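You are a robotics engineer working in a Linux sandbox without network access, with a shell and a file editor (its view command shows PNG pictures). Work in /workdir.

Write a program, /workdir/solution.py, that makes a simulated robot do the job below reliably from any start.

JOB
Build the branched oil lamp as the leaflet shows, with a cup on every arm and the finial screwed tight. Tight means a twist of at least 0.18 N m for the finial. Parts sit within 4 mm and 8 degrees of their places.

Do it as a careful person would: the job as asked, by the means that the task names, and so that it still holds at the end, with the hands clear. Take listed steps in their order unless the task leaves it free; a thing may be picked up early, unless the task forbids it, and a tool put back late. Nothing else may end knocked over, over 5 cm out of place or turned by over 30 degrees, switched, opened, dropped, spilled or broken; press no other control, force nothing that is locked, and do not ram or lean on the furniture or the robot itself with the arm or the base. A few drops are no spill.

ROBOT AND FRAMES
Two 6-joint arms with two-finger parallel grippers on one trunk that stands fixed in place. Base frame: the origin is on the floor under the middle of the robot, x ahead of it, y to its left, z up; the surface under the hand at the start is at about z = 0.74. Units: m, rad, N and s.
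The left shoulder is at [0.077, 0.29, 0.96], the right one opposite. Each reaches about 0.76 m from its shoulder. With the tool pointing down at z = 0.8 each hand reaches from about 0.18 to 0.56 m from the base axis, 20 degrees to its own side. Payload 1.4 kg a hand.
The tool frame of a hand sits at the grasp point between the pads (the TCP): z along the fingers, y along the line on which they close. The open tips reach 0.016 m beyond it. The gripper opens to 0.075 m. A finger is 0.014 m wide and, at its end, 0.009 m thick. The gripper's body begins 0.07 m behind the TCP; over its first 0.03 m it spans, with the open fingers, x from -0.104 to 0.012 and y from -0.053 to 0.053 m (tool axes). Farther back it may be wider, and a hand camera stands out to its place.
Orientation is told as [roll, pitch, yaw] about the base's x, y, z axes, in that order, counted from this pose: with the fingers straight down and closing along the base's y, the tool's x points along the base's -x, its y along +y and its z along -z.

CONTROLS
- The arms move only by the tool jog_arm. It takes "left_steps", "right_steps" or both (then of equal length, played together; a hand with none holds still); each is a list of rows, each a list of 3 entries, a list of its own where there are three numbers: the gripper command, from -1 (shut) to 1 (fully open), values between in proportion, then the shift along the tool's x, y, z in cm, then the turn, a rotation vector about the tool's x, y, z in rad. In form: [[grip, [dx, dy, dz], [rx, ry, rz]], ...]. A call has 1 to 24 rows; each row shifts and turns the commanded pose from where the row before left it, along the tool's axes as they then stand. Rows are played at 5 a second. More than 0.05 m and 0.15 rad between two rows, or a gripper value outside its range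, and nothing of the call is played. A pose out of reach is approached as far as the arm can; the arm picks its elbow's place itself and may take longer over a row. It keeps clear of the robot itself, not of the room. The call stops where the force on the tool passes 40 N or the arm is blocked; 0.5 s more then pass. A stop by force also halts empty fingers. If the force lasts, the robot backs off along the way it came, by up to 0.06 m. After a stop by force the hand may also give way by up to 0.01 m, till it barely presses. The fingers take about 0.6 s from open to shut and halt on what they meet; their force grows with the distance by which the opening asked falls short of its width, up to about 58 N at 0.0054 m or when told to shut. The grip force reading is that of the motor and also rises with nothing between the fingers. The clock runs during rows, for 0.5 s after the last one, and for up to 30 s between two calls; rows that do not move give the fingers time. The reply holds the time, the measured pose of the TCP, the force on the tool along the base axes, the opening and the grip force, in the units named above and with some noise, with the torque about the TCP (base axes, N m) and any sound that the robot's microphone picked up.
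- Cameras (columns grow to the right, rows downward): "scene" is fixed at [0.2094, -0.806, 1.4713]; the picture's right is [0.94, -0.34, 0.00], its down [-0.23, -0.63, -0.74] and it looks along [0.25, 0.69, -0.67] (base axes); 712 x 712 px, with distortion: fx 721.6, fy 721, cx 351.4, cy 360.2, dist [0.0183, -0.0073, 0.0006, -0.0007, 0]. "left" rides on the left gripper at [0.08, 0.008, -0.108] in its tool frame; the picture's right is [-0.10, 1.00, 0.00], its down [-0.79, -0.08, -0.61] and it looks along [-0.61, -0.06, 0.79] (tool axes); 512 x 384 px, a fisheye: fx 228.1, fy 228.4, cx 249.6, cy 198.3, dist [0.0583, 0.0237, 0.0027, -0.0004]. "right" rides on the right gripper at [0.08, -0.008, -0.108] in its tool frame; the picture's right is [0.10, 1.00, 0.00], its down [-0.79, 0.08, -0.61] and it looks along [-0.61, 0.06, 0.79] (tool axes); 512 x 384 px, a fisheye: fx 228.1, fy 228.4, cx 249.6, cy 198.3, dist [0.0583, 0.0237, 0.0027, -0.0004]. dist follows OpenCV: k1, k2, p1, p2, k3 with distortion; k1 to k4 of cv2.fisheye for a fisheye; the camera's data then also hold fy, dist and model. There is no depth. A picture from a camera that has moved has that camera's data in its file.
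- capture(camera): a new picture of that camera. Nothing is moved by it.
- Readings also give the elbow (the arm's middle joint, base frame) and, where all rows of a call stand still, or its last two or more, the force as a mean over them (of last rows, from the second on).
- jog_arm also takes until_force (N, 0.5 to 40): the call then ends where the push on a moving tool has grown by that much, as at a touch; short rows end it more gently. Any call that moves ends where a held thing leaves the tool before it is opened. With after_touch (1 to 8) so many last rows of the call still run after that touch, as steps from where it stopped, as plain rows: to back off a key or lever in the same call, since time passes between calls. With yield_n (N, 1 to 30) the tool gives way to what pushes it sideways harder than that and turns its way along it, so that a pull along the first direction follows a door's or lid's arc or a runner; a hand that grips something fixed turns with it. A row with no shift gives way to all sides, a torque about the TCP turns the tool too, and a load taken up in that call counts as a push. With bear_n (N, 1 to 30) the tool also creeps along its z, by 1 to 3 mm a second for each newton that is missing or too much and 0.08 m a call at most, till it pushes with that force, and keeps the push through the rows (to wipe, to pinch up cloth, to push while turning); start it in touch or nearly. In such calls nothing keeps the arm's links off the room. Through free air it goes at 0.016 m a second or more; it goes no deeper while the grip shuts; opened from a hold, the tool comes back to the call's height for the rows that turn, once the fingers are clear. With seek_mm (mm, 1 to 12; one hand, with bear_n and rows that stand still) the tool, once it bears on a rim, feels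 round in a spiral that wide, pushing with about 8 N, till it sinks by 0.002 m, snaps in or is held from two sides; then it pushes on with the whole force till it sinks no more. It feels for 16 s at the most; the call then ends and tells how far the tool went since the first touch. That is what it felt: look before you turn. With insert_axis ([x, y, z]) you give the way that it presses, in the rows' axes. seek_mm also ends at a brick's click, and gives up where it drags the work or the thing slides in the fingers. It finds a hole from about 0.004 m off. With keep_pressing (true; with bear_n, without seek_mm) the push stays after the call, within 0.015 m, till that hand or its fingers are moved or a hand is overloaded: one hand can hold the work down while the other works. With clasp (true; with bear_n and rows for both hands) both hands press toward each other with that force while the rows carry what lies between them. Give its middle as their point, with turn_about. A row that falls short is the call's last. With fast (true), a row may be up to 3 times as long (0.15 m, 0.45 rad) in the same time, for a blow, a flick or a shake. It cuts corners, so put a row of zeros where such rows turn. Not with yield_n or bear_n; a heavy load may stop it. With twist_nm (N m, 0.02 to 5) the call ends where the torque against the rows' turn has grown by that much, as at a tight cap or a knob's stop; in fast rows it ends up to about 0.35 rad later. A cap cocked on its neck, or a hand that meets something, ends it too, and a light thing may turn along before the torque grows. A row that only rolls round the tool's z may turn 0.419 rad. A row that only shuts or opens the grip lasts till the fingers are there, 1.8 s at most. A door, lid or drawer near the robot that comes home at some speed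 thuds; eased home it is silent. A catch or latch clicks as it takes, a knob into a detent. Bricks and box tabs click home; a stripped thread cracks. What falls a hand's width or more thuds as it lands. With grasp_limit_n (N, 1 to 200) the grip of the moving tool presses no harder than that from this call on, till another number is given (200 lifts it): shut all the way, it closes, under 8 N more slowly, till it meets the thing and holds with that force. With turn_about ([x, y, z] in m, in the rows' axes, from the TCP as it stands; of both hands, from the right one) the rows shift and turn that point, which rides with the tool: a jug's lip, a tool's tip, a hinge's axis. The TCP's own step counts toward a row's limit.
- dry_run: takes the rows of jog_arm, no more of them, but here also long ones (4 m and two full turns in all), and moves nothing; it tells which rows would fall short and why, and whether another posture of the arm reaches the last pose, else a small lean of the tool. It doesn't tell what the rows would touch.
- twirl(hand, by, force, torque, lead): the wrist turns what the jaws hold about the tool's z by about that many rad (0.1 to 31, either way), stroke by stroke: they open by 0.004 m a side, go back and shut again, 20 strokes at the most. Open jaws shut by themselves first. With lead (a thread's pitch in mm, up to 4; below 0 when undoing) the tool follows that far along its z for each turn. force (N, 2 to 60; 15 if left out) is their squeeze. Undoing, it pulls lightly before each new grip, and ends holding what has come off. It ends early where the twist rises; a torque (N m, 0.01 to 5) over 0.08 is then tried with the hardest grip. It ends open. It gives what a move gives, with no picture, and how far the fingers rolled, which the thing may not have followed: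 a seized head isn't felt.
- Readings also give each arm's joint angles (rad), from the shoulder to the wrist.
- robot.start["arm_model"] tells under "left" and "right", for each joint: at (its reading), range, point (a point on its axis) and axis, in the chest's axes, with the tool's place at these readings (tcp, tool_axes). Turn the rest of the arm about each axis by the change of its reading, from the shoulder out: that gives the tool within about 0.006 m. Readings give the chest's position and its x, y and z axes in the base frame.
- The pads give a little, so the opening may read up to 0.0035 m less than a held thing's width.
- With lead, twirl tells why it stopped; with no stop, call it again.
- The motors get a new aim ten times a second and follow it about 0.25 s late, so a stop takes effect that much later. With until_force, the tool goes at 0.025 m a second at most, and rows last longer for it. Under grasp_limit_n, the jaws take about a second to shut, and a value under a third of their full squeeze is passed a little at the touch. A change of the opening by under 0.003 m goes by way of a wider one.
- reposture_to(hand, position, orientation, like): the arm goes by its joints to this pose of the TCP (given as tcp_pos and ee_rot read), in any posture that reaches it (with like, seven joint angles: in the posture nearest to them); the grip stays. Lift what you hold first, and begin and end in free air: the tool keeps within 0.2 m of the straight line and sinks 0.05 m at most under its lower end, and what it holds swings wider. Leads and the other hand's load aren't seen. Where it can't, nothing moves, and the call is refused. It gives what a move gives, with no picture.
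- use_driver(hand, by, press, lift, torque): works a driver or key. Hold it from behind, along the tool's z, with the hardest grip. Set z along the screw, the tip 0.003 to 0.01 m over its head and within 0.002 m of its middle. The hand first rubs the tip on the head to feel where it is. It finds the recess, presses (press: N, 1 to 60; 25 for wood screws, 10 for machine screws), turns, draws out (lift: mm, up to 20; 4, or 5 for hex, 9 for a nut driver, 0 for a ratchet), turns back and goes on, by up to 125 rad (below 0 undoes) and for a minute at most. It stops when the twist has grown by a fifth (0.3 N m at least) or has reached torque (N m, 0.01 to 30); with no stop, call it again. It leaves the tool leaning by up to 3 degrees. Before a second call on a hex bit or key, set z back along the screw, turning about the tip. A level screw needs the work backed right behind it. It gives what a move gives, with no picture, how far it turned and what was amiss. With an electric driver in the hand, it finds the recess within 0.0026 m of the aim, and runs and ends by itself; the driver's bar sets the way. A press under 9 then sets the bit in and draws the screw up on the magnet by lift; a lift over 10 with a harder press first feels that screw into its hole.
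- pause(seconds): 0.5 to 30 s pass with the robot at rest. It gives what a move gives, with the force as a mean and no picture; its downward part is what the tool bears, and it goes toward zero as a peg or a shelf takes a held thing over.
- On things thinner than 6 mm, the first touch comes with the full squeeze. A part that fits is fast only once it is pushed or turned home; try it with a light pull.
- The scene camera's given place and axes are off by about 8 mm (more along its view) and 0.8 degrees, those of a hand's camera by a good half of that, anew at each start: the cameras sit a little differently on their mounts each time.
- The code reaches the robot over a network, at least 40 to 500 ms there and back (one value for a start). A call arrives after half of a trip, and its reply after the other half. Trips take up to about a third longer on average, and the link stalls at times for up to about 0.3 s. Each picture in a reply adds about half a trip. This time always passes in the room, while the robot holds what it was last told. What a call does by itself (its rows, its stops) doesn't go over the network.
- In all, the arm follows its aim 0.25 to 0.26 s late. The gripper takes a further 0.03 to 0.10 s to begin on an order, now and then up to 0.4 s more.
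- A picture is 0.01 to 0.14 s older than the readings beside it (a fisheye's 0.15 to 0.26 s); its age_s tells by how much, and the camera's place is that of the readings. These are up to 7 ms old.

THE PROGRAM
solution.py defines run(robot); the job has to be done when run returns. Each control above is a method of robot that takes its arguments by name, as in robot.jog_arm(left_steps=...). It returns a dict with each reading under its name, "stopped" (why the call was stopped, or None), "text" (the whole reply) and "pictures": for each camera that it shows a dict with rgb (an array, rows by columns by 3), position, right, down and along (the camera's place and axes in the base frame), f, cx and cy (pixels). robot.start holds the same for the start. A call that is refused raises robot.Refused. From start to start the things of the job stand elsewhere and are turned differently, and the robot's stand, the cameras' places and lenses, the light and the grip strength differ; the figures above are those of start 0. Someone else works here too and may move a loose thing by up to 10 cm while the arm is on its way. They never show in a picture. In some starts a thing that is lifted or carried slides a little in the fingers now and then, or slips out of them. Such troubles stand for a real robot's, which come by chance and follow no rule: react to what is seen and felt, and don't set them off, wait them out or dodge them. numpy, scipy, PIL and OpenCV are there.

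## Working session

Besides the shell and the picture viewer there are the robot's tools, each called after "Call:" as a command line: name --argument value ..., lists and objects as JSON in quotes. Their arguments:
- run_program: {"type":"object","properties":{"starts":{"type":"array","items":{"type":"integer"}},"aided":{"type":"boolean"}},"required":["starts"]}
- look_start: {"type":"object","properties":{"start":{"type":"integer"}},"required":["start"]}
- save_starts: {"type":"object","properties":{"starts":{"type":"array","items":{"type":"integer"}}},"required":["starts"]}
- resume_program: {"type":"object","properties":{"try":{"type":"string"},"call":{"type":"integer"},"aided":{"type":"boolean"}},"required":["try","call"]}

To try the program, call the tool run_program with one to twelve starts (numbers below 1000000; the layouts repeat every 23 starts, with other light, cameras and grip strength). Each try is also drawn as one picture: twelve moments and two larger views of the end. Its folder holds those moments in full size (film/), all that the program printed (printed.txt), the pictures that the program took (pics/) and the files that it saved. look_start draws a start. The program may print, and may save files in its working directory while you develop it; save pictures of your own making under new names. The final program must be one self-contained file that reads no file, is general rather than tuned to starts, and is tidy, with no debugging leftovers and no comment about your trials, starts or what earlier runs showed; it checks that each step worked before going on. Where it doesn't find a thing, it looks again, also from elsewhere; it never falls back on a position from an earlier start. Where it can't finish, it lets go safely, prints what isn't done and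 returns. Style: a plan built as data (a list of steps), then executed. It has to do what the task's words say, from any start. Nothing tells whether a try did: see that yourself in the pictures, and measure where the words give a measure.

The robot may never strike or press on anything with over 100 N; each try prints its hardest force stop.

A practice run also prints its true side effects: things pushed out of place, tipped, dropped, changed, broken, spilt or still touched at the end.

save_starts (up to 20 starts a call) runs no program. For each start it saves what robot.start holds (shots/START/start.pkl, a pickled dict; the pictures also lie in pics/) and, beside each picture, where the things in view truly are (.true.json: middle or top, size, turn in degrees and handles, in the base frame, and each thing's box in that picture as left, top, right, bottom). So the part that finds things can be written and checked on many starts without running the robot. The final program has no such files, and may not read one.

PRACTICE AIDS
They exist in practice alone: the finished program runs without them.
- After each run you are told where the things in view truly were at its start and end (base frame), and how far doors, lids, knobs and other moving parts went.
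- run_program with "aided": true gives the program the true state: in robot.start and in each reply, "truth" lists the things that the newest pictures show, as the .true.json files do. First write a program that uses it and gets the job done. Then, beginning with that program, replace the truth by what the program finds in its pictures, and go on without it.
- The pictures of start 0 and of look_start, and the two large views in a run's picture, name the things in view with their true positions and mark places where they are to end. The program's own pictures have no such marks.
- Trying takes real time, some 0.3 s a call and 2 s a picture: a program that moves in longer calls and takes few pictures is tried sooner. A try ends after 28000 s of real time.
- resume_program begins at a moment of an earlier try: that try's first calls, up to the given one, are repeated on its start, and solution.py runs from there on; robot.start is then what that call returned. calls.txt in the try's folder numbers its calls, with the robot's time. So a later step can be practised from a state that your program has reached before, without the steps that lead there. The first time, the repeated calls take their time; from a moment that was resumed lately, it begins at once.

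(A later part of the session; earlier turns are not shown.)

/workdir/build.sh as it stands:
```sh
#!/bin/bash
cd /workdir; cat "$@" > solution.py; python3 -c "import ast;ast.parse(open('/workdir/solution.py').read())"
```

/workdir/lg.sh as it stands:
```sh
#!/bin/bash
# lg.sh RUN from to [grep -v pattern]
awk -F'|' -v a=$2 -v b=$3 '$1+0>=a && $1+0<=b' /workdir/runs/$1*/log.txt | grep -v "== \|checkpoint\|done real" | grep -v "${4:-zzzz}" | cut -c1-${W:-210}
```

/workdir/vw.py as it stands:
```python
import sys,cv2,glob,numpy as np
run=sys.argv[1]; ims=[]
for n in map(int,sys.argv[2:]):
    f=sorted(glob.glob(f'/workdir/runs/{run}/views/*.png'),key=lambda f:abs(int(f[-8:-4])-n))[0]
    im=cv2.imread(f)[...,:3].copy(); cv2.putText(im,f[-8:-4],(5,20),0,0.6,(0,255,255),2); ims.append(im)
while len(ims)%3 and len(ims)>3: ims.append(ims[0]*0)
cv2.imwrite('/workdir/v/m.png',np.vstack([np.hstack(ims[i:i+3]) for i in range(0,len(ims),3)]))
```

```bash
cd /workdir && for a in 69:471 70:501 71:464 72:314 81:297 81:478 84:559; do s=${a%:*}; n=${a#*:}; echo "== $a"; W=200 ./lg.sh 028_start$s $n $((n+20)) "plan_\|glide\|settle" | grep "fit long\|tap" | head -5 | cut -c1-190; done; python3 vw.py 028_start69 474 479 486; cp v/m.png v/a.png;  python3 vw.py 028_start88 639 640 647; python3 - <<'E'
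import cv2,numpy as np
cv2.imwrite('/workdir/v/m.png',np.vstack([cv2.imread('/workdir/v/a.png'),cv2.imread('/workdir/v/m.png')]))
E
```

```text
== 69:471
475|1075   fit long arm [ 0.1  0.2 -0.1  0.   0.   0. ] l=0.65 s=0.74/42 loc [1]
478|1080   fit long arm [ 0.   0.2  0.4 -0.4  0.  -0.1] l=0.58 s=0.75/43,0.63/98 | cross hub [-1.2 -0.2 -0.4  0.4 -0.   0. ] l=0.51 s=0.89/168,0.66/74 loc [0, 1]
486|1099   fit long arm [ 1.5  0.7 -0.1  0.7 -1.   0. ] l=0.48 s=0.72/40,0.60/96,0.73/19 | cross hub [ 0.7  0.6 -0.3  0.2  0.1  0.1] l=0.34 s=0.79/143,0.72/75,0.59/95 loc [0, 0, 1]
488|1105   tap [0. 0.] [-0.08 -0.11 -6.94]
491|1110   fit long arm [-0.1 -0.3  0.   0.2 -0.4 -0.1] l=0.28 s=0.73/26,1.00/1 | cross hub [ 0.5  0.4 -0.1  0.2  0.1 -0.1] l=0.26 s=0.82/65,0.53/72 loc [0, 0]
== 70:501
504|1156   fit long arm [ 0.  -0.   0.   0.1  0.  -0. ] l=0.51 s=0.75/58 loc [1]
507|1162   fit long arm [-0.4 -0.4  1.1 -0.3  0.3 -0. ] l=0.63 s=0.74/58,0.76/33 | cross hub [-0.   0.7  0.1  0.1 -0.2 -0.4] l=0.46 s=0.82/153,0.63/67 loc [0, 1]
514|1179   fit long arm [ 1.  -0.7  0.1 -1.2 -0.  -0.6] l=0.57 s=0.52/52,0.93/59,0.55/45 | cross hub [ 0.5 -1.  -0.5  0.  -0.1 -0.3] l=0.36 s=0.69/128,0.69/65,0.63/107 loc [0, 0, 1]
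516|1185   tap [0. 0.] [-0.29 -0.8  -7.44]
519|1189   fit long arm [-0.  -0.4 -0.7  0.7 -0.4 -0.4] l=0.23 s=0.60/41,0.33/3 | cross hub [ 0.2  0.1 -0.1 -0.  -0.1 -0. ] l=0.25 s=0.73/66,0.62/91 loc [0, 0]
== 71:464
468|1108   fit long arm [ 0.1  0.1 -0.  -0.  -0.1 -0. ] l=0.57 s=0.62/49 loc [1]
472|1115   fit long arm [ 0.4 -0.9  1.  -0.9  1.   0.3] l=0.65 s=0.52/46,0.66/55 | cross hub [ 0.   0.3 -0.6  0.2 -0.2  0.5] l=0.45 s=0.78/161,0.65/116 loc [0, 1]
477|1124   fit long arm [-0.5  0.7 -0.2  0.7 -0.   0.6] l=0.39 s=0.73/43,0.67/23,0.38/33 | cross hub [-0.1 -0.1  0.3  0.   0.1  0. ] l=0.33 s=0.64/157,0.57/106,0.42/94 loc [0, 0, 1]
480|1134   tap [0. 0.] [ 0.33  1.45 -1.3 ]
481|1136   tap [-0.52  0.47] [ 0.06  0.59 -5.66]
== 72:314
314|744   fit long arm [ 0.  -0.  -0.1 -0.   0.   0.1] l=0.54 s=0.80/32 loc [0]
318|758   fit long arm [-0.1  0.1  0.1  0.1  0.1 -0. ] l=0.53 s=0.76/30 loc [1]
321|762   fit long arm [-1.2  1.8  0.3 -0.3 -0.6 -0. ] l=0.61 s=0.71/39,0.76/28 | cross hub [ 0.3  0.2  0.9  0.6  0.2 -1.3] l=0.46 s=0.80/209,0.77/165 loc [0, 1]
329|782   fit long arm [-0.7  1.1 -2.2 -1.8 -2.5  0.2] l=0.53 s=0.41/34,0.55/27,0.80/45 | cross hub [-1.   0.3 -0.3  0.2  0.1  0.5] l=0.42 s=0.66/169,0.81/160,0.63/150 loc [0, 0, 1]
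332|792   tap [0. 0.] [-1.09 -1.39 -1.53]
== 81:297
297|674   fit long arm [-0.   0.2 -0.   0.1  0.   0.1] l=0.26 s=0.44/56 loc [0]
300|683   fit long arm [ 0. -0. -0. -0.  0.  0.] l=0.56 s=0.97/11 loc [1]
303|686   fit long arm [-3.   3.4 -0.8  2.6  2.8 -0.3] l=0.44 s=0.50/6,0.35/42 | cross hub [ 1.   1.1  0.4 -0.6  0.5  0.3] l=0.42 s=0.68/181,0.74/206 loc [0, 0]
303|686   fit long arm [ 0.1 -0.   0.1  0.1 -0.   0.1] l=0.61 s=1.00/6,0.58/33 loc [0, 0]
303|686   fit long arm [ 0.2 -0.5  1.1  2.7  3.1  0.1] l=0.62 s=0.02/3,0.70/43 | cross hub [-0.1 -0.  -0.1 -0.3  0.3 -0. ] l=0.44 s=0.71/169,0.77/205 loc [0, 0]
== 81:478
481|1134   fit long arm [-0.3 -0.5  0.1 -0.  -0.   0.1] l=0.59 s=0.67/43 loc [1]
484|1139   fit long arm [ 1.4  0.7  1.  -0.3  0.2 -0.3] l=0.71 s=0.62/45,0.99/29 | cross hub [ 1.6  0.2  0.1  0.5 -0.1  0.6] l=0.54 s=0.76/165,0.75/118 loc [0, 1]
489|1148   fit long arm [-0.2 -0.5 -0.5 -0.1 -0.4 -0.6] l=0.48 s=0.66/43,0.90/62,0.55/12 | cross hub [-0.3 -0.2  0.   0.1 -0.1 -0.1] l=0.38 s=0.66/136,0.84/107,0.57/86 loc [0, 0, 1]
492|1158   tap [0. 0.] [ 0.94  1.05 -0.97]
493|1160   tap [-0.52  0.47] [-0.14  1.92 -0.89]
== 84:559
562|1452   fit long arm [-0.6 -0.9  0.2  0.2  0.   0.1] l=0.34 s=0.43/53 loc [1]
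565|1459   fit long arm [ 4.2  4.6 -1.7  0.  -0.1 -0.6] l=0.42 s=0.35/52,0.57/34 | cross hub [-0.3  0.3 -1.3 -0.  -0.1  0. ] l=0.41 s=0.86/147,0.68/91 loc [0, 1]
565|1459   fit long arm [ 0.  -0.1 -0.1 -0.2 -0.2 -0. ] l=0.43 s=0.45/56,0.58/34 loc [0, 1]
565|1459   fit long arm [ 0.2 -0.   0.  -0.   0.  -0. ] l=0.41 s=0.37/54,0.51/35 | cross hub [ 0.3 -0.3 -0.1 -0.  -0.1 -0.2] l=0.39 s=0.83/152,0.70/100 loc [0, 1]
565|1459   fit long arm [ 0.2 -0.   0.1 -0.1  0.1 -0. ] l=0.41 s=0.37/52,0.51/35 | cross hub [ 0.2 -0.2 -0.1 -0.1 -0.1 -0.1] l=0.40 s=0.83/152,0.67/102 loc [0, 1]
```

View /workdir/v/m.png

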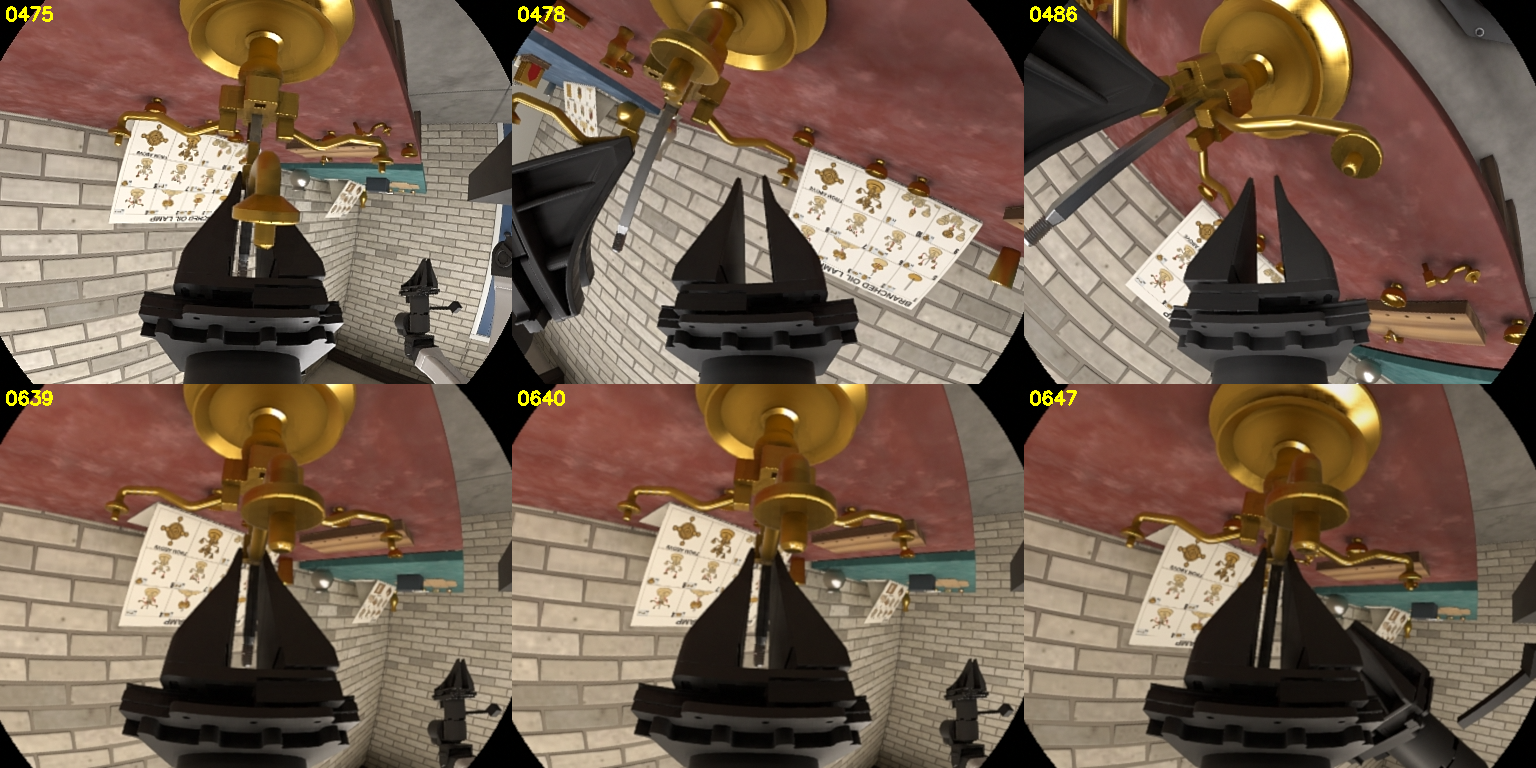

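```bash
cd /workdir && cp -r src src_ctx14 && cat ck.py; sed -n 1,140p src/cam.py; cat exp/full.py exp/e11.py; grep -n "def sightings_of" -B2 -A45 src/find.py
```

```text
exec(open('/workdir/dev.py').read())
import glob
_cwd=os.getcwd(); os.makedirs('/workdir/runs/tmp',exist_ok=True); os.chdir('/workdir/runs/tmp')
exec(open('/workdir/exp/dbg.py').read()); LOGF=sys.stdout
class _R: n=0; t=0; wait=0
R=_R()
def load(run,name):
    d=statics()
    class Un(pickle.Unpickler):
        def persistent_load(s,k): return d[k]
    import gzip
    R.n,obj=Un(gzip.open(glob.glob(f'/workdir/runs/{run}*/ck_{name}.pkl')[0],'rb')).load()
    b=obj[0]; C=b.clutter
    if not hasattr(C,'base'):
        C.base=b.hands[0].linkage.base(b.hands[0].linkage.numbers); C.screens=C.rack+[(BEAM,C.base)]; b.astray=np.zeros((0,3)); b.fixed=Obstacles((C.points,0.001),(apply(C.base,TRUNK),0))
    return obj
def draw(view,things,c,half=0.04,px=500,hide=False):
    c=apply(inv(view.at),c); z=unit(c); y=unit(EY-z*(z@EY)); x=np.cross(y,z)
    u,w=np.meshgrid(*[np.linspace(-half,half,px)]*2)
    im=cv2.remap(view.rgb,view.lens.project(c+u[...,None]*x+w[...,None]*y).astype(np.float32),None,cv2.INTER_CUBIC)
    for (shape,at),col in zip(things,[(0,255,0),(0,255,255),(255,0,255),(255,255,255)]*9):
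        T=inv(view.at)@at; eye=inv(T)[:3,3]; e=shape.edges
        facing=np.einsum('nki,ni->nk',e[:,2:],unit(eye-e[:,0])); k=(facing[:,0]*facing[:,1]<0)|(shape.sharp&(facing.min(1)>0.2))
        d=apply(T,e[k,0]); d=d*(np.linalg.norm(c)/(d@z))[:,None]
        for a,b in ((np.c_[d@x,d@y]+half)*(px-1)/2/half).round().astype(int):
            if 0<=a<px-1 and 0<=b<px-1: im[b:b+2,a:a+2]=col
    return im
def views_of(run,bench,lo,hi,locate=True):
    d=glob.glob(f'/workdir/runs/{run}*')[0]; out=[]
    for e in pickle.load(open(d+'/views.pkl','rb')):
        if lo<=e['n']<=hi:
            im=cv2.imread(f"{d}/views/{e['n']:04d}.png",-1); h=[h for h in bench.hands if h.side==e['side']][0]
            v=View({'rgb':im[...,2::-1].copy()},h.lens,e['at'],e['side']); v.hidden=im[...,3]<255; v.q=e['q']; v.n=e['n']; v.information=spread(2,0.4)
            if locate: bench.eyes.map.locate(v)
            out.append(v)
    return out


# ---------------------------------------------------------------- cameras

class Lens:
    """Projection between a fisheye camera's coordinates and its pixels."""

    def __init__(self, picture):
        self.f = np.array([picture['f'], picture['fy']], float)
        self.c = np.array([picture['cx'], picture['cy']], float)
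        self.k = np.array(picture['dist'], float)
        self.height, self.width = picture['rgb'].shape[:2]

    def project(self, X):
        x, y, z, k = X[..., 0], X[..., 1], X[..., 2], self.k
        r = np.sqrt(x * x + y * y) + 1e-12
        t = np.minimum(np.arctan2(r, z), 1.6)
        t2 = t * t
        s = t * (1 + t2 * (k[0] + t2 * (k[1] + t2 * (k[2] + t2 * k[3])))) / r
        return np.stack([x * s * self.f[0] + self.c[0], y * s * self.f[1] + self.c[1]], -1)

    def rays(self, uv):
        d, k = (np.asarray(uv, float) - self.c) / self.f, self.k
        r = np.linalg.norm(d, axis=-1) + 1e-12
        t = r.copy()
        for _ in range(8):
            t2 = t * t
            t -= (t * (1 + t2 * (k[0] + t2 * (k[1] + t2 * (k[2] + t2 * k[3])))) - r) / (
                1 + t2 * (3 * k[0] + t2 * (5 * k[1] + t2 * (7 * k[2] + t2 * 9 * k[3]))))
        return np.concatenate([d * (np.sin(t) / r)[..., None], np.cos(t)[..., None]], -1)

    @cached_property
    def grid(self):
        """The ray of every pixel."""
        return self.rays(np.stack(np.meshgrid(np.arange(self.width), np.arange(self.height)), -1))


def pixel_rates(lens, X):
    """How the pixels of camera-frame points X move as the points do: (N, 2, 3)."""
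    base = lens.project(X)
    return base, np.stack([(lens.project(X + 1e-6 * e) - base) * 1e6 for e in np.eye(3)], -1)


def point_rates(X):
    """How points X move under a small twist of their frame: (N, 3, 6)."""
    J = np.zeros((len(X), 3, 6))
    J[:, :, :3] = np.eye(3)
    J[:, :, 3:] = np.cross(np.eye(3)[None], X[:, None, :]).transpose(0, 2, 1)
    return J


def spread(millimetres, degrees, at=np.eye(4)):
    """Information matrix of a pose that is known to so many mm and degrees, in the frame in which it is given."""
    sigma = np.r_[np.broadcast_to(millimetres, 3) * 1e-3, np.radians(np.broadcast_to(degrees, 3))]
    root = np.kron(np.eye(2), at[:3, :3])
    root[:3, 3:] = np.cross(at[:3, 3], at[:3, :3].T).T
    return root.T @ (root / sigma[:, None] ** 2)


def loosened(information, millimetres, degrees):
    return np.linalg.inv(np.linalg.inv(information) + np.linalg.inv(spread(millimetres, degrees)))


class Guess:
    """An uncertain pose."""

    def __init__(self, at, information):
        self.at, self.information = at, information


class View:
    """A picture with its camera's pose and what its colours show."""

    def __init__(self, picture, lens, camera, side):
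        self.lens, self.at, self.side = lens, camera, side
        self.information = spread(15, 3)
        self.rgb = np.asarray(picture['rgb'])
        self.hidden = np.zeros(self.rgb.shape[:2], bool)
        self.tint = None
        self.marks = None

    @cached_property
    def clear(self):
        """One where the picture shows the room, away from its border and the gripper."""
        lit = cv2.morphologyEx((self.rgb.max(-1) > 12).astype(np.uint8), cv2.MORPH_CLOSE, np.ones((9, 9), np.uint8))
        return cv2.erode(lit * ~self.hidden, np.ones((5, 5), np.uint8), borderValue=0).astype(np.float32)

    @cached_property
    def shades(self):
        """Red, green and blue from zero to one, and how much like brass each pixel is."""
        rgb = cv2.GaussianBlur(self.rgb.astype(np.float32), (0, 0), 0.5) / 255
        return np.dstack([rgb, self.brass])

    @cached_property
    def brass(self):
        return np.clip(self.ratios(0.5)[1] / 0.7, 0, 1)

    @cached_property
    def evidence(self):
        """From one where the picture shows brass to minus one where it shows something else; zero where it is blind."""
        yellow, green = self.ratios(0.5)[1], self.rgb[..., 1].copy()
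        ground = cv2.morphologyEx(cv2.medianBlur(yellow, 5), cv2.MORPH_CLOSE, np.ones((9, 9)))
        ground = np.clip(cv2.morphologyEx(ground, cv2.MORPH_OPEN, np.ones((25, 25))), 0, 0.34)
        brass = np.clip((yellow - ground * np.clip((215.0 - green) / 30, 0, 1) - 0.1) / 0.25, 0, 1)
        glare = np.clip((green / (cv2.medianBlur(green, 31) + 1.0) - 1.2) / 0.2, 0, 1) * (yellow > -0.1)
        glare = np.maximum(glare, self.rgb[..., 0] > 252) * cv2.dilate(brass, np.ones((7, 7)))
        return ((2 * np.maximum(brass, 0.8 * glare) - 1) * self.clear).astype(np.float32)

    def ratios(self, blur=0.0):
        """Log of red over green and of green over blue, counted from the table's colour."""
        rgb = self.rgb.astype(np.float32)
        light = np.log((cv2.GaussianBlur(rgb, (0, 0), blur) if blur else rgb) + 4)
        red, yellow = light[..., 0] - light[..., 1], light[..., 1] - light[..., 2]
        if self.tint is None:
            reddish = (red > 0.35) & (yellow < 0.3) & (rgb[..., 0] > 50)
            enough = reddish.sum() > 2000
            self.tint = (np.median(red[reddish]), np.median(yellow[reddish])) if enough else (0.5, 0.13)
        return red - self.tint[0], yellow - self.tint[1]

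    def table(self):
        red, yellow = self.ratios(0.8)
        return (np.abs(red) < 0.15) & (np.abs(yellow) < 0.09) & (self.rgb[..., 0] > 45) & ~self.hidden

    def pixels(self, points):
        return self.lens.project(apply(inv(self.at), points))

    def sample(self, image, points, outside=0):
        """The image's values where the points lie in the picture."""
        uv = self.pixels(points).reshape(-1, 2)
        return sample(image, uv, outside).reshape(np.shape(points)[:-1] + image.shape[2:])


def sample(image, uv, outside=0):
    """Bilinear samples of an image at any number of pixels (N, 2)."""
    n = len(uv)
    padded = np.zeros((-(-max(n, 1) // 1024) * 1024, 2), np.float32)
    padded[:n] = uv
    out = cv2.remap(image, padded.reshape(-1, 1024, 2), None, cv2.INTER_LINEAR,
                    borderMode=cv2.BORDER_CONSTANT, borderValue=outside)
    return out.reshape((-1,) + image.shape[2:])[:n]
STACK_ONLY=[]
def print(*a): log('PRINT',*a); builtins.print(R.n,*a)
def traced(name):
    f=globals()[name]
    def g(*a,**k):
        t=time.process_time()
        d=[x.side if isinstance(x,Hand) else '%s%s'%(x.kind,(x.middle*1e3).round()) if isinstance(x,Thing) else '%s %s pivot %.2f drop %.3f tilt %.0f'%(x.hand.side,x.kind,x.pivot,x.drop,np.degrees(np.arccos(-x.aim(0)[2,2] if x.hand.load else 1))) if isinstance(x,Mount) else 'grasp pinch %s z %s d %.1f'%((x.pinch*1e3).round(),x.tools[:3,2],x.depth*1e3) if isinstance(x,Grasps) else '' for x in a]
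        if not name.startswith('plan'): log(' >',name,*[x for x in d if x])
        r=f(*a,**k)
        if name.startswith('plan'): log(' ',name,*[x for x in d if x],'cpu %.1f'%(time.process_time()-t),len(r) if isinstance(r,list) else r is not None)
        return r
    globals()[name]=g
for name in 'pick put_down slide hand_over seat plan_direct plan_pass plan_stagings plan_slides'.split(): traced(name)
_search=Bench.search
def search(self,views,low,high):
    old=list(self.things); _search(self,views,low,high)
    log(' search',len(views),'found',[(t.kind,(t.middle*1e3).round().tolist(),round(float(t.likeness),2)) for t in self.things if t not in old][:3],'missing',{k:v for k,v in self.missing().items() if v})
Bench.search=search
import resource
def logged(bench,name,step):
    def g(*a):
        n=R.n; log('==',name)
        try: step(*a)
        except Trouble:
            if R.n>n and len(CK)<7: CK.append(1); checkpoint(str(R.n),(bench,))
            if START in STACK_ONLY and 'finial' in name and bench.mounted('bowl') and not bench.held() and R.n>n+60: raise RuntimeError('finial failed')
            raise
        if R.n>n:
            log('   done real %.0f cpu %.0f rss %d'%(time.time()-T0,time.process_time(),resource.getrusage(resource.RUSAGE_SELF).ru_maxrss//1024))
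            if not CK and step is find_parts: CK.append(1); checkpoint('boot',(bench,))
        if time.time()-T0>LIMIT: raise RuntimeError('time is up')
    return g
CK=[]; LIMIT=5400
START=int(os.getcwd().split('start')[-1].split('/')[0]) if 'start' in os.getcwd() else -1
def main(robot):
    bench=Bench(robot); plan=PLAN
    log('cwd',os.getcwd())
    if START in STACK_ONLY: plan=[p for p in PLAN if 'arm' not in p[0] and 'cup' not in p[0]]
    if START in STACK_ONLY: global SETBACKS; SETBACKS=3
    undone=carry_out(bench,[(n,logged(bench,n,s),a) for n,s,a in plan])
    print('undone',undone[:1],len(undone))
_missing=Bench.find_missing; SWEEPS=[0]
def find_missing(self):
    if any(self.missing().values()): SWEEPS[0]+=1
    if time.time()-T0>LIMIT: raise RuntimeError('time is up')
    _missing(self)
Bench.find_missing=find_missing
89-
90-
91:def sightings_of(thing, views, solids, fixed=False):
92-    """Sightings whose fit leaves the views where they are; if fixed, also the thing's hosts."""
93-    chain = [(Guess(thing.host.place, spread(0.3, 0.1)), False), (thing, False)] if fixed and thing.host else thing.chain
94-    return [Sighting(v, thing.shape, chain[-1:] if v is thing.chain[0][0] else [(Guess(v.at, v.information), True)] + chain,
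95-                     in_the_way(solids, v, thing.middle, thing.shape.radius), thing.kind != 'rod') for v in views]
96-
97-
98-def likeness(sightings, taken=None):
99-    """How well fitted sightings show their shape: new brass inside its outline, none round it, and its edges."""
100-    inside, around, edges = np.zeros((3, 2))
101-    for s in sightings:
102-        if s.count:
103-            T, lens = s.relative(), s.view.lens
104-            at, across = lens.project(apply(T, s.shape.edges[s.index[s.rim], 0])), s.across[s.rim]
105-            size = lens.f[0] / np.linalg.norm(apply(T, s.shape.middle))
106-            inner, outer = at - max(0.0022 * size, 1.2) * across, at + max(0.003 * size, 3) * across
107-            weight = s.share[s.rim] * ~s.shape.hides(apply(inv(T), 2 * lens.rays(outer)), inv(T)[:3, 3], 0.001)
108-            free = [1 - sample(taken[s.view], uv) if taken else 1 for uv in (inner, outer)]
109-            inside += (weight * free[0]) @ sample(s.view.evidence, inner), (weight * (1 + free[0]) / 2).sum()
110-            around += (weight * free[1]) @ np.maximum(sample(s.view.evidence, outer), 0), (weight * free[1]).sum()
111-            edges += s.support * s.share.sum(), s.share.sum()
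112-    inside, around, edges = (total / (weight + 3) for total, weight in (inside, around, edges))
113-    return ((1 + inside) / 2 - around) * np.sqrt(edges)
114-
115-
116-class Search:
117-    """Finds parts where the views agree on brass that no known thing accounts for."""
118-    CELL, LIKELY = 0.0025, 0.43
119-
120-    def __init__(self, views, known, clutter):
121-        self.views, self.clutter, self.solids = views, clutter, clutter.screens + [clutter.top]
122-        self.rng = np.random.default_rng(len(views))
123-        self.taken = {view: np.zeros(view.hidden.shape, np.uint8) for view in views}
124-        for solid in known:
125-            self.account(*solid)
126-
127-    def account(self, shape, at):
128-        self.solids.append((shape, at))
129-        for view in self.views:
130-            window, covered = silhouette(view, shape, at)
131-            if covered.size:
132-                self.taken[view][window] |= widened(covered, 2)
133-
134-    def agreement(self, points, slack):
135-        """From zero to one: how well the views agree on new brass at the points, give or take some pixels."""
136-        against, support, shades = np.zeros(len(points)), np.zeros(len(points)), []
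```

```bash
cd /workdir; ls; wc -l src/*.py; cat final.sh mk.sh; diff -r src src_ctx14 && echo same
```

```text
build.sh
ck.py
crops.py
dev.py
dim.py
ds
e1.py
edit.py
exp
final.sh
fits.py
held.py
lg.py
lg.sh
mk.sh
mkbench.py
mkds.py
mock.py
mockall.sh
mont.py
ms.sh
ov.py
ovs.py
picks.py
pics
replay.py
runs
s10.py
s11.py
s12.py
s13.py
s14.py
s15.py
s7.py
s8.py
s9.py
sdbg.py
shots
solution.py
src
src_ctx10
src_ctx11
src_ctx12
src_ctx14
src_ctx4
src_ctx7
src_ctx8
start0
study1.py
study2.py
study3.py
study4.py
study5.py
study6.py
t1.py
t10.py
t11.py
t12.py
t13.py
t14.py
t15.py
t16.py
t17.py
t18.py
t19.py
t2.py
t20.py
t21.py
t22.py
t23.py
t24.py
t3.py
t4.py
t5.py
t6.py
t7.py
t8.py
t9.py
tdet.py
u1.py
u10.py
u11.py
u12.py
u13.py
u14.py
u15.py
u16.py
u17.py
u18.py
u19.py
u2.py
u20.py
u21.py
u22.py
u23.py
u24.py
u25.py
u26.py
u27.py
u3.py
u4.py
u5.py
u6.py
u7.py
u8.py
u9.py
v
vw.py
w1.py
why.py
   217 src/bench.py
    82 src/body.py
   140 src/cam.py
    96 src/eyes.py
   335 src/find.py
   145 src/fit.py
   108 src/grasp.py
   228 src/hand.py
    12 src/head.py
   201 src/job.py
   146 src/kin.py
    59 src/parts.py
   387 src/plan.py
   166 src/shape.py
   421 src/skills.py
   219 src/table.py
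  2962 total
#!/bin/bash
cd /workdir; f=""; for m in head kin cam table shape fit body hand parts find eyes grasp bench plan skills job; do f="$f src/$m.py"; done
cat $f | grep -v "^ *log(" > ${1:-solution.py}; python3 -c "import ast;ast.parse(open('${1:-solution.py}').read())"
#!/bin/bash
cd /workdir; f=""; for m in ${MODS:-head kin cam table shape fit body hand parts find eyes grasp bench plan skills job}; do f="$f src/$m.py"; done; ./build.sh $f "$@"
same
```

```bash
cd /workdir; cat src/head.py src/cam.py src/fit.py
```

```text
from contextlib import contextmanager, suppress
from functools import cached_property

import numpy as np
import cv2
from numpy.lib.stride_tricks import sliding_window_view
from scipy import fft, ndimage, sparse
from scipy.optimize import least_squares
from scipy.sparse.csgraph import dijkstra
from scipy.sparse.linalg import spsolve
from scipy.spatial import ConvexHull, cKDTree
from scipy.spatial.transform import Rotation


# ---------------------------------------------------------------- cameras

class Lens:
    """Projection between a fisheye camera's coordinates and its pixels."""

    def __init__(self, picture):
        self.f = np.array([picture['f'], picture['fy']], float)
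        self.c = np.array([picture['cx'], picture['cy']], float)
        self.k = np.array(picture['dist'], float)
        self.height, self.width = picture['rgb'].shape[:2]

    def project(self, X):
        x, y, z, k = X[..., 0], X[..., 1], X[..., 2], self.k
        r = np.sqrt(x * x + y * y) + 1e-12
        t = np.minimum(np.arctan2(r, z), 1.6)
        t2 = t * t
        s = t * (1 + t2 * (k[0] + t2 * (k[1] + t2 * (k[2] + t2 * k[3])))) / r
        return np.stack([x * s * self.f[0] + self.c[0], y * s * self.f[1] + self.c[1]], -1)

    def rays(self, uv):
        d, k = (np.asarray(uv, float) - self.c) / self.f, self.k
        r = np.linalg.norm(d, axis=-1) + 1e-12
        t = r.copy()
        for _ in range(8):
            t2 = t * t
            t -= (t * (1 + t2 * (k[0] + t2 * (k[1] + t2 * (k[2] + t2 * k[3])))) - r) / (
                1 + t2 * (3 * k[0] + t2 * (5 * k[1] + t2 * (7 * k[2] + t2 * 9 * k[3]))))
        return np.concatenate([d * (np.sin(t) / r)[..., None], np.cos(t)[..., None]], -1)

    @cached_property
    def grid(self):
        """The ray of every pixel."""
        return self.rays(np.stack(np.meshgrid(np.arange(self.width), np.arange(self.height)), -1))


def pixel_rates(lens, X):
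    """How the pixels of camera-frame points X move as the points do: (N, 2, 3)."""
    base = lens.project(X)
    return base, np.stack([(lens.project(X + 1e-6 * e) - base) * 1e6 for e in np.eye(3)], -1)


def point_rates(X):
    """How points X move under a small twist of their frame: (N, 3, 6)."""
    J = np.zeros((len(X), 3, 6))
    J[:, :, :3] = np.eye(3)
    J[:, :, 3:] = np.cross(np.eye(3)[None], X[:, None, :]).transpose(0, 2, 1)
    return J


def spread(millimetres, degrees, at=np.eye(4)):
    """Information matrix of a pose that is known to so many mm and degrees, in the frame in which it is given."""
    sigma = np.r_[np.broadcast_to(millimetres, 3) * 1e-3, np.radians(np.broadcast_to(degrees, 3))]
    root = np.kron(np.eye(2), at[:3, :3])
    root[:3, 3:] = np.cross(at[:3, 3], at[:3, :3].T).T
    return root.T @ (root / sigma[:, None] ** 2)


def loosened(information, millimetres, degrees):
    return np.linalg.inv(np.linalg.inv(information) + np.linalg.inv(spread(millimetres, degrees)))


class Guess:
    """An uncertain pose."""

    def __init__(self, at, information):
        self.at, self.information = at, information


class View:
    """A picture with its camera's pose and what its colours show."""

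    def __init__(self, picture, lens, camera, side):
        self.lens, self.at, self.side = lens, camera, side
        self.information = spread(15, 3)
        self.rgb = np.asarray(picture['rgb'])
        self.hidden = np.zeros(self.rgb.shape[:2], bool)
        self.tint = None
        self.marks = None

    @cached_property
    def clear(self):
        """One where the picture shows the room, away from its border and the gripper."""
        lit = cv2.morphologyEx((self.rgb.max(-1) > 12).astype(np.uint8), cv2.MORPH_CLOSE, np.ones((9, 9), np.uint8))
        return cv2.erode(lit * ~self.hidden, np.ones((5, 5), np.uint8), borderValue=0).astype(np.float32)

    @cached_property
    def shades(self):
        """Red, green and blue from zero to one, and how much like brass each pixel is."""
        rgb = cv2.GaussianBlur(self.rgb.astype(np.float32), (0, 0), 0.5) / 255
        return np.dstack([rgb, self.brass])

    @cached_property
    def brass(self):
        return np.clip(self.ratios(0.5)[1] / 0.7, 0, 1)

    @cached_property
    def evidence(self):
        """From one where the picture shows brass to minus one where it shows something else; zero where it is blind."""
        yellow, green = self.ratios(0.5)[1], self.rgb[..., 1].copy()
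        ground = cv2.morphologyEx(cv2.medianBlur(yellow, 5), cv2.MORPH_CLOSE, np.ones((9, 9)))
        ground = np.clip(cv2.morphologyEx(ground, cv2.MORPH_OPEN, np.ones((25, 25))), 0, 0.34)
        brass = np.clip((yellow - ground * np.clip((215.0 - green) / 30, 0, 1) - 0.1) / 0.25, 0, 1)
        glare = np.clip((green / (cv2.medianBlur(green, 31) + 1.0) - 1.2) / 0.2, 0, 1) * (yellow > -0.1)
        glare = np.maximum(glare, self.rgb[..., 0] > 252) * cv2.dilate(brass, np.ones((7, 7)))
        return ((2 * np.maximum(brass, 0.8 * glare) - 1) * self.clear).astype(np.float32)

    def ratios(self, blur=0.0):
        """Log of red over green and of green over blue, counted from the table's colour."""
        rgb = self.rgb.astype(np.float32)
        light = np.log((cv2.GaussianBlur(rgb, (0, 0), blur) if blur else rgb) + 4)
        red, yellow = light[..., 0] - light[..., 1], light[..., 1] - light[..., 2]
        if self.tint is None:
            reddish = (red > 0.35) & (yellow < 0.3) & (rgb[..., 0] > 50)
            enough = reddish.sum() > 2000
            self.tint = (np.median(red[reddish]), np.median(yellow[reddish])) if enough else (0.5, 0.13)
        return red - self.tint[0], yellow - self.tint[1]

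    def table(self):
        red, yellow = self.ratios(0.8)
        return (np.abs(red) < 0.15) & (np.abs(yellow) < 0.09) & (self.rgb[..., 0] > 45) & ~self.hidden

    def pixels(self, points):
        return self.lens.project(apply(inv(self.at), points))

    def sample(self, image, points, outside=0):
        """The image's values where the points lie in the picture."""
        uv = self.pixels(points).reshape(-1, 2)
        return sample(image, uv, outside).reshape(np.shape(points)[:-1] + image.shape[2:])


def sample(image, uv, outside=0):
    """Bilinear samples of an image at any number of pixels (N, 2)."""
    n = len(uv)
    padded = np.zeros((-(-max(n, 1) // 1024) * 1024, 2), np.float32)
    padded[:n] = uv
    out = cv2.remap(image, padded.reshape(-1, 1024, 2), None, cv2.INTER_LINEAR,
                    borderMode=cv2.BORDER_CONSTANT, borderValue=outside)
    return out.reshape((-1,) + image.shape[2:])[:n]


# ---------------------------------------------------------------- fitting shapes to pictures

WIDE = (8, 5, 3, 2)                 # how far (pixels) edges are sought, round by round, from a poor first guess
SWEPT = (12, 5, 3, 2)               # the same, if the first round sweeps the whole shape over the picture


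class Sighting:
    """A shape in a picture. Its pose in the camera is a chain of uncertain poses, some of them inverted.

    Given a focus, a point of the shape, the edges near it count most."""

    def __init__(self, view, shape, chain, blockers=(), brass=True, focus=None):
        self.view, self.shape, self.chain, self.blockers, self.brass = view, shape, chain, blockers, brass
        self.focus, self.support, self.count = focus, 0.0, 0

    def links(self):
        return [inv(link.at) if inverted else link.at for link, inverted in self.chain]

    def relative(self):
        T = np.eye(4)
        for link in self.links():
            T = T @ link
        return T

    def choose(self, most=400):
        """Picks the edge samples that the camera should see: outlines and sharp creases."""
        T, edges, lens = self.relative(), self.shape.edges, self.view.lens
        eye = inv(T)[:3, 3]
        facing = np.einsum('nki,ni->nk', edges[:, 2:], unit(eye - edges[:, 0]))
        rim = facing[:, 0] * facing[:, 1] < 0
        index = np.nonzero(rim | (self.shape.sharp & (facing.min(1) > 0.2)))[0]
        index = index[sample(self.view.clear, lens.project(apply(T, edges[index, 0]))) > 0.9]
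        index = index[np.linspace(0, len(index) - 1, min(len(index), most)).astype(int)]
        outward = unit(edges[index, 2] + edges[index, 3])
        keep = ~self.shape.hides(edges[index, 0] + 0.0004 * outward, eye)
        index, outward = index[keep], outward[keep]
        for shape, at in self.blockers:
            if not len(index):
                break
            back = inv(at) @ self.view.at
            keep = ~shape.hides(apply(back @ T, edges[index, 0] + 0.001 * outward), back[:3, 3], 0.0007)
            index, outward = index[keep], outward[keep]
        self.index, self.outward, self.rim = index, outward, rim[index]

    def search(self, reach, sweep=False):
        """Looks across each chosen edge, this many pixels each way, for the edge in the picture; or for all at once."""
        T, edges, lens = self.relative(), self.shape.edges[self.index], self.view.lens
        at, rates = pixel_rates(lens, apply(T, edges[:, 0]))
        along, out = (np.einsum('nij,nj->ni', rates, d @ T[:3, :3].T) for d in (edges[:, 1], self.outward))
        across = unit(along[:, ::-1] * (1, -1) + 1e-9)
        across *= np.where((across * out).sum(1) < 0, -1, 1)[:, None]
        self.across, self.share = across, np.minimum(np.linalg.norm(along, axis=1) * 0.002 / 3, 1)
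        if self.focus is not None:
            self.share /= 1 + (np.linalg.norm(edges[:, 0] - self.focus, axis=1) / 0.04) ** 2
        outline = self.rim & self.brass
        if sweep:
            at, reach = at + self.sweep(at, reach, outline), 4
        offsets = np.arange(-np.ceil(reach) - 2, np.ceil(reach) + 2.1, 0.5)
        line = (at[:, None] + offsets[:, None] * across[:, None]).reshape(-1, 2)
        shade = sample(self.view.shades, line).reshape(len(at), len(offsets), 4)
        offset, self.strength, self.bare = locate_edges(shade, offsets, reach, outline)
        self.found = at + offset[:, None] * across

    def sweep(self, at, reach, outline):
        """The shift (pixels) that lays all the edges at once best on those of the picture."""
        shifts = np.mgrid[-reach:reach + 1, -reach:reach + 1].reshape(2, -1).T
        inner, outer = (sample(self.view.shades, (at + side * self.across + shifts[:, None]).reshape(-1, 2))
                        for side in (-1, 1))
        rise = (inner - outer).reshape(len(shifts), len(at), 4)
        score = np.minimum(np.linalg.norm(rise[..., :3], axis=-1) / 0.15, 1) + outline * rise[..., 3]
        return shifts[np.argmax(score @ self.share / (self.share.sum() + 3) - 0.15 * (shifts ** 2).sum(1) / reach ** 2)]

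    def misses(self):
        """How far (pixels) the model's edges lie from the found ones, and the rates of that for each link."""
        links, X = self.links(), self.shape.edges[self.index, 0]
        inner = []
        for link in links[::-1]:
            inner.append(X)
            X = apply(link, X)
        at, rates = pixel_rates(self.view.lens, X)
        row, J = np.einsum('ni,nij->nj', self.across, rates), []
        for (_, inverted), link, local in zip(self.chain, links, inner[::-1]):
            if inverted:
                J.append(-np.c_[row, np.cross(apply(link, local), row)])
            row = row @ link[:3, :3]
            if not inverted:
                J.append(np.c_[row, np.cross(local, row)])
        return ((at - self.found) * self.across).sum(1), J


def locate_edges(shade, offsets, reach, outline):
    """The likeliest edge on each line of samples: its offset, its strength, and whether brass ends there."""
    rise = shade[:, 2:] - shade[:, :-2]
    offsets, n = offsets[1:-1], np.arange(len(shade))
    brass = shade[..., 3]
    bare = outline & (brass[:, len(offsets) // 2:].min(1) < 0.3) & (brass[:, :len(offsets) // 2 + 2].max(1) > 0.6)
    fading = np.sqrt(2 * np.maximum(-rise[..., 3], 0) * np.maximum(rise[..., 2] - rise[..., 1], 0))
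    score = np.where(bare[:, None], fading, np.linalg.norm(rise[..., :3], axis=-1))
    peak = (score[:, 1:-1] >= score[:, :-2]) & (score[:, 1:-1] > score[:, 2:]) & (np.abs(offsets[1:-1]) <= reach)
    rank = np.sqrt(score[:, 1:-1]) * peak * np.exp(-(offsets[1:-1] / reach) ** 2)
    k = rank.argmax(1) + 1
    low, top, high = score[n, k - 1], score[n, k], score[n, k + 1]
    fraction = np.clip((low - high) / (2 * (low + high) - 4 * top - 1e-9), -0.5, 0.5)
    return offsets[k] + 0.5 * fraction, top * peak[n, k - 1], bare


def fit(sightings, reaches=(5, 3, 2), sweep=False):
    """Moves all uncertain poses of the sightings till the edges agree; updates what is known of them."""
    unknowns = list({id(link): link for s in sightings for link, _ in s.chain}.values())
    place = {id(link): slice(6 * k, 6 * k + 6) for k, link in enumerate(unknowns)}
    priors = [link.at for link in unknowns]
    for reach in reaches:
        for s in sightings:
            s.choose()
        sightings = [s for s in sightings if len(s.index)]
        for s in sightings:
            s.search(reach, sweep and reach == reaches[0])
        for scale in (reach / 2, reach / 3, reach / 4):
            H, pull = np.zeros((6 * len(unknowns),) * 2), np.zeros(6 * len(unknowns))
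            for link, prior in zip(unknowns, priors):
                k = place[id(link)]
                H[k, k], pull[k] = link.information, link.information @ untwist(inv(prior) @ link.at)
            for s in sightings:
                miss, rates = s.misses()
                J = np.zeros((len(miss), len(pull)))
                for (link, _), rate in zip(s.chain, rates):
                    J[:, place[id(link)]] += rate
                trust = np.clip(s.strength / np.where(s.bare, 0.12, 0.08), 0, 1) ** 2
                weight = s.share * trust / (1 + (miss / scale) ** 2) ** 2 / np.where(s.bare, 0.7, 0.8) ** 2
                H += J.T @ (J * weight[:, None])
                pull += J.T @ (miss * weight)
                s.count, s.support = len(miss), (trust * (np.abs(miss) < 0.9)).sum() / max(len(miss), 1)
            step = -np.linalg.solve(H, pull)
            for link in unknowns:
                link.at = link.at @ twist(step[place[id(link)]])
    doubt = np.linalg.inv(H)
    for link in unknowns:
        link.information = np.linalg.inv(doubt[place[id(link)], place[id(link)]])


def borne_out(sightings):
    """The share of a fitted thing's edges that the pictures show; a half where too little of it can be seen."""
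    return (sum(s.support * s.count for s in sightings) + 6) / (sum(s.count for s in sightings) + 12)
```

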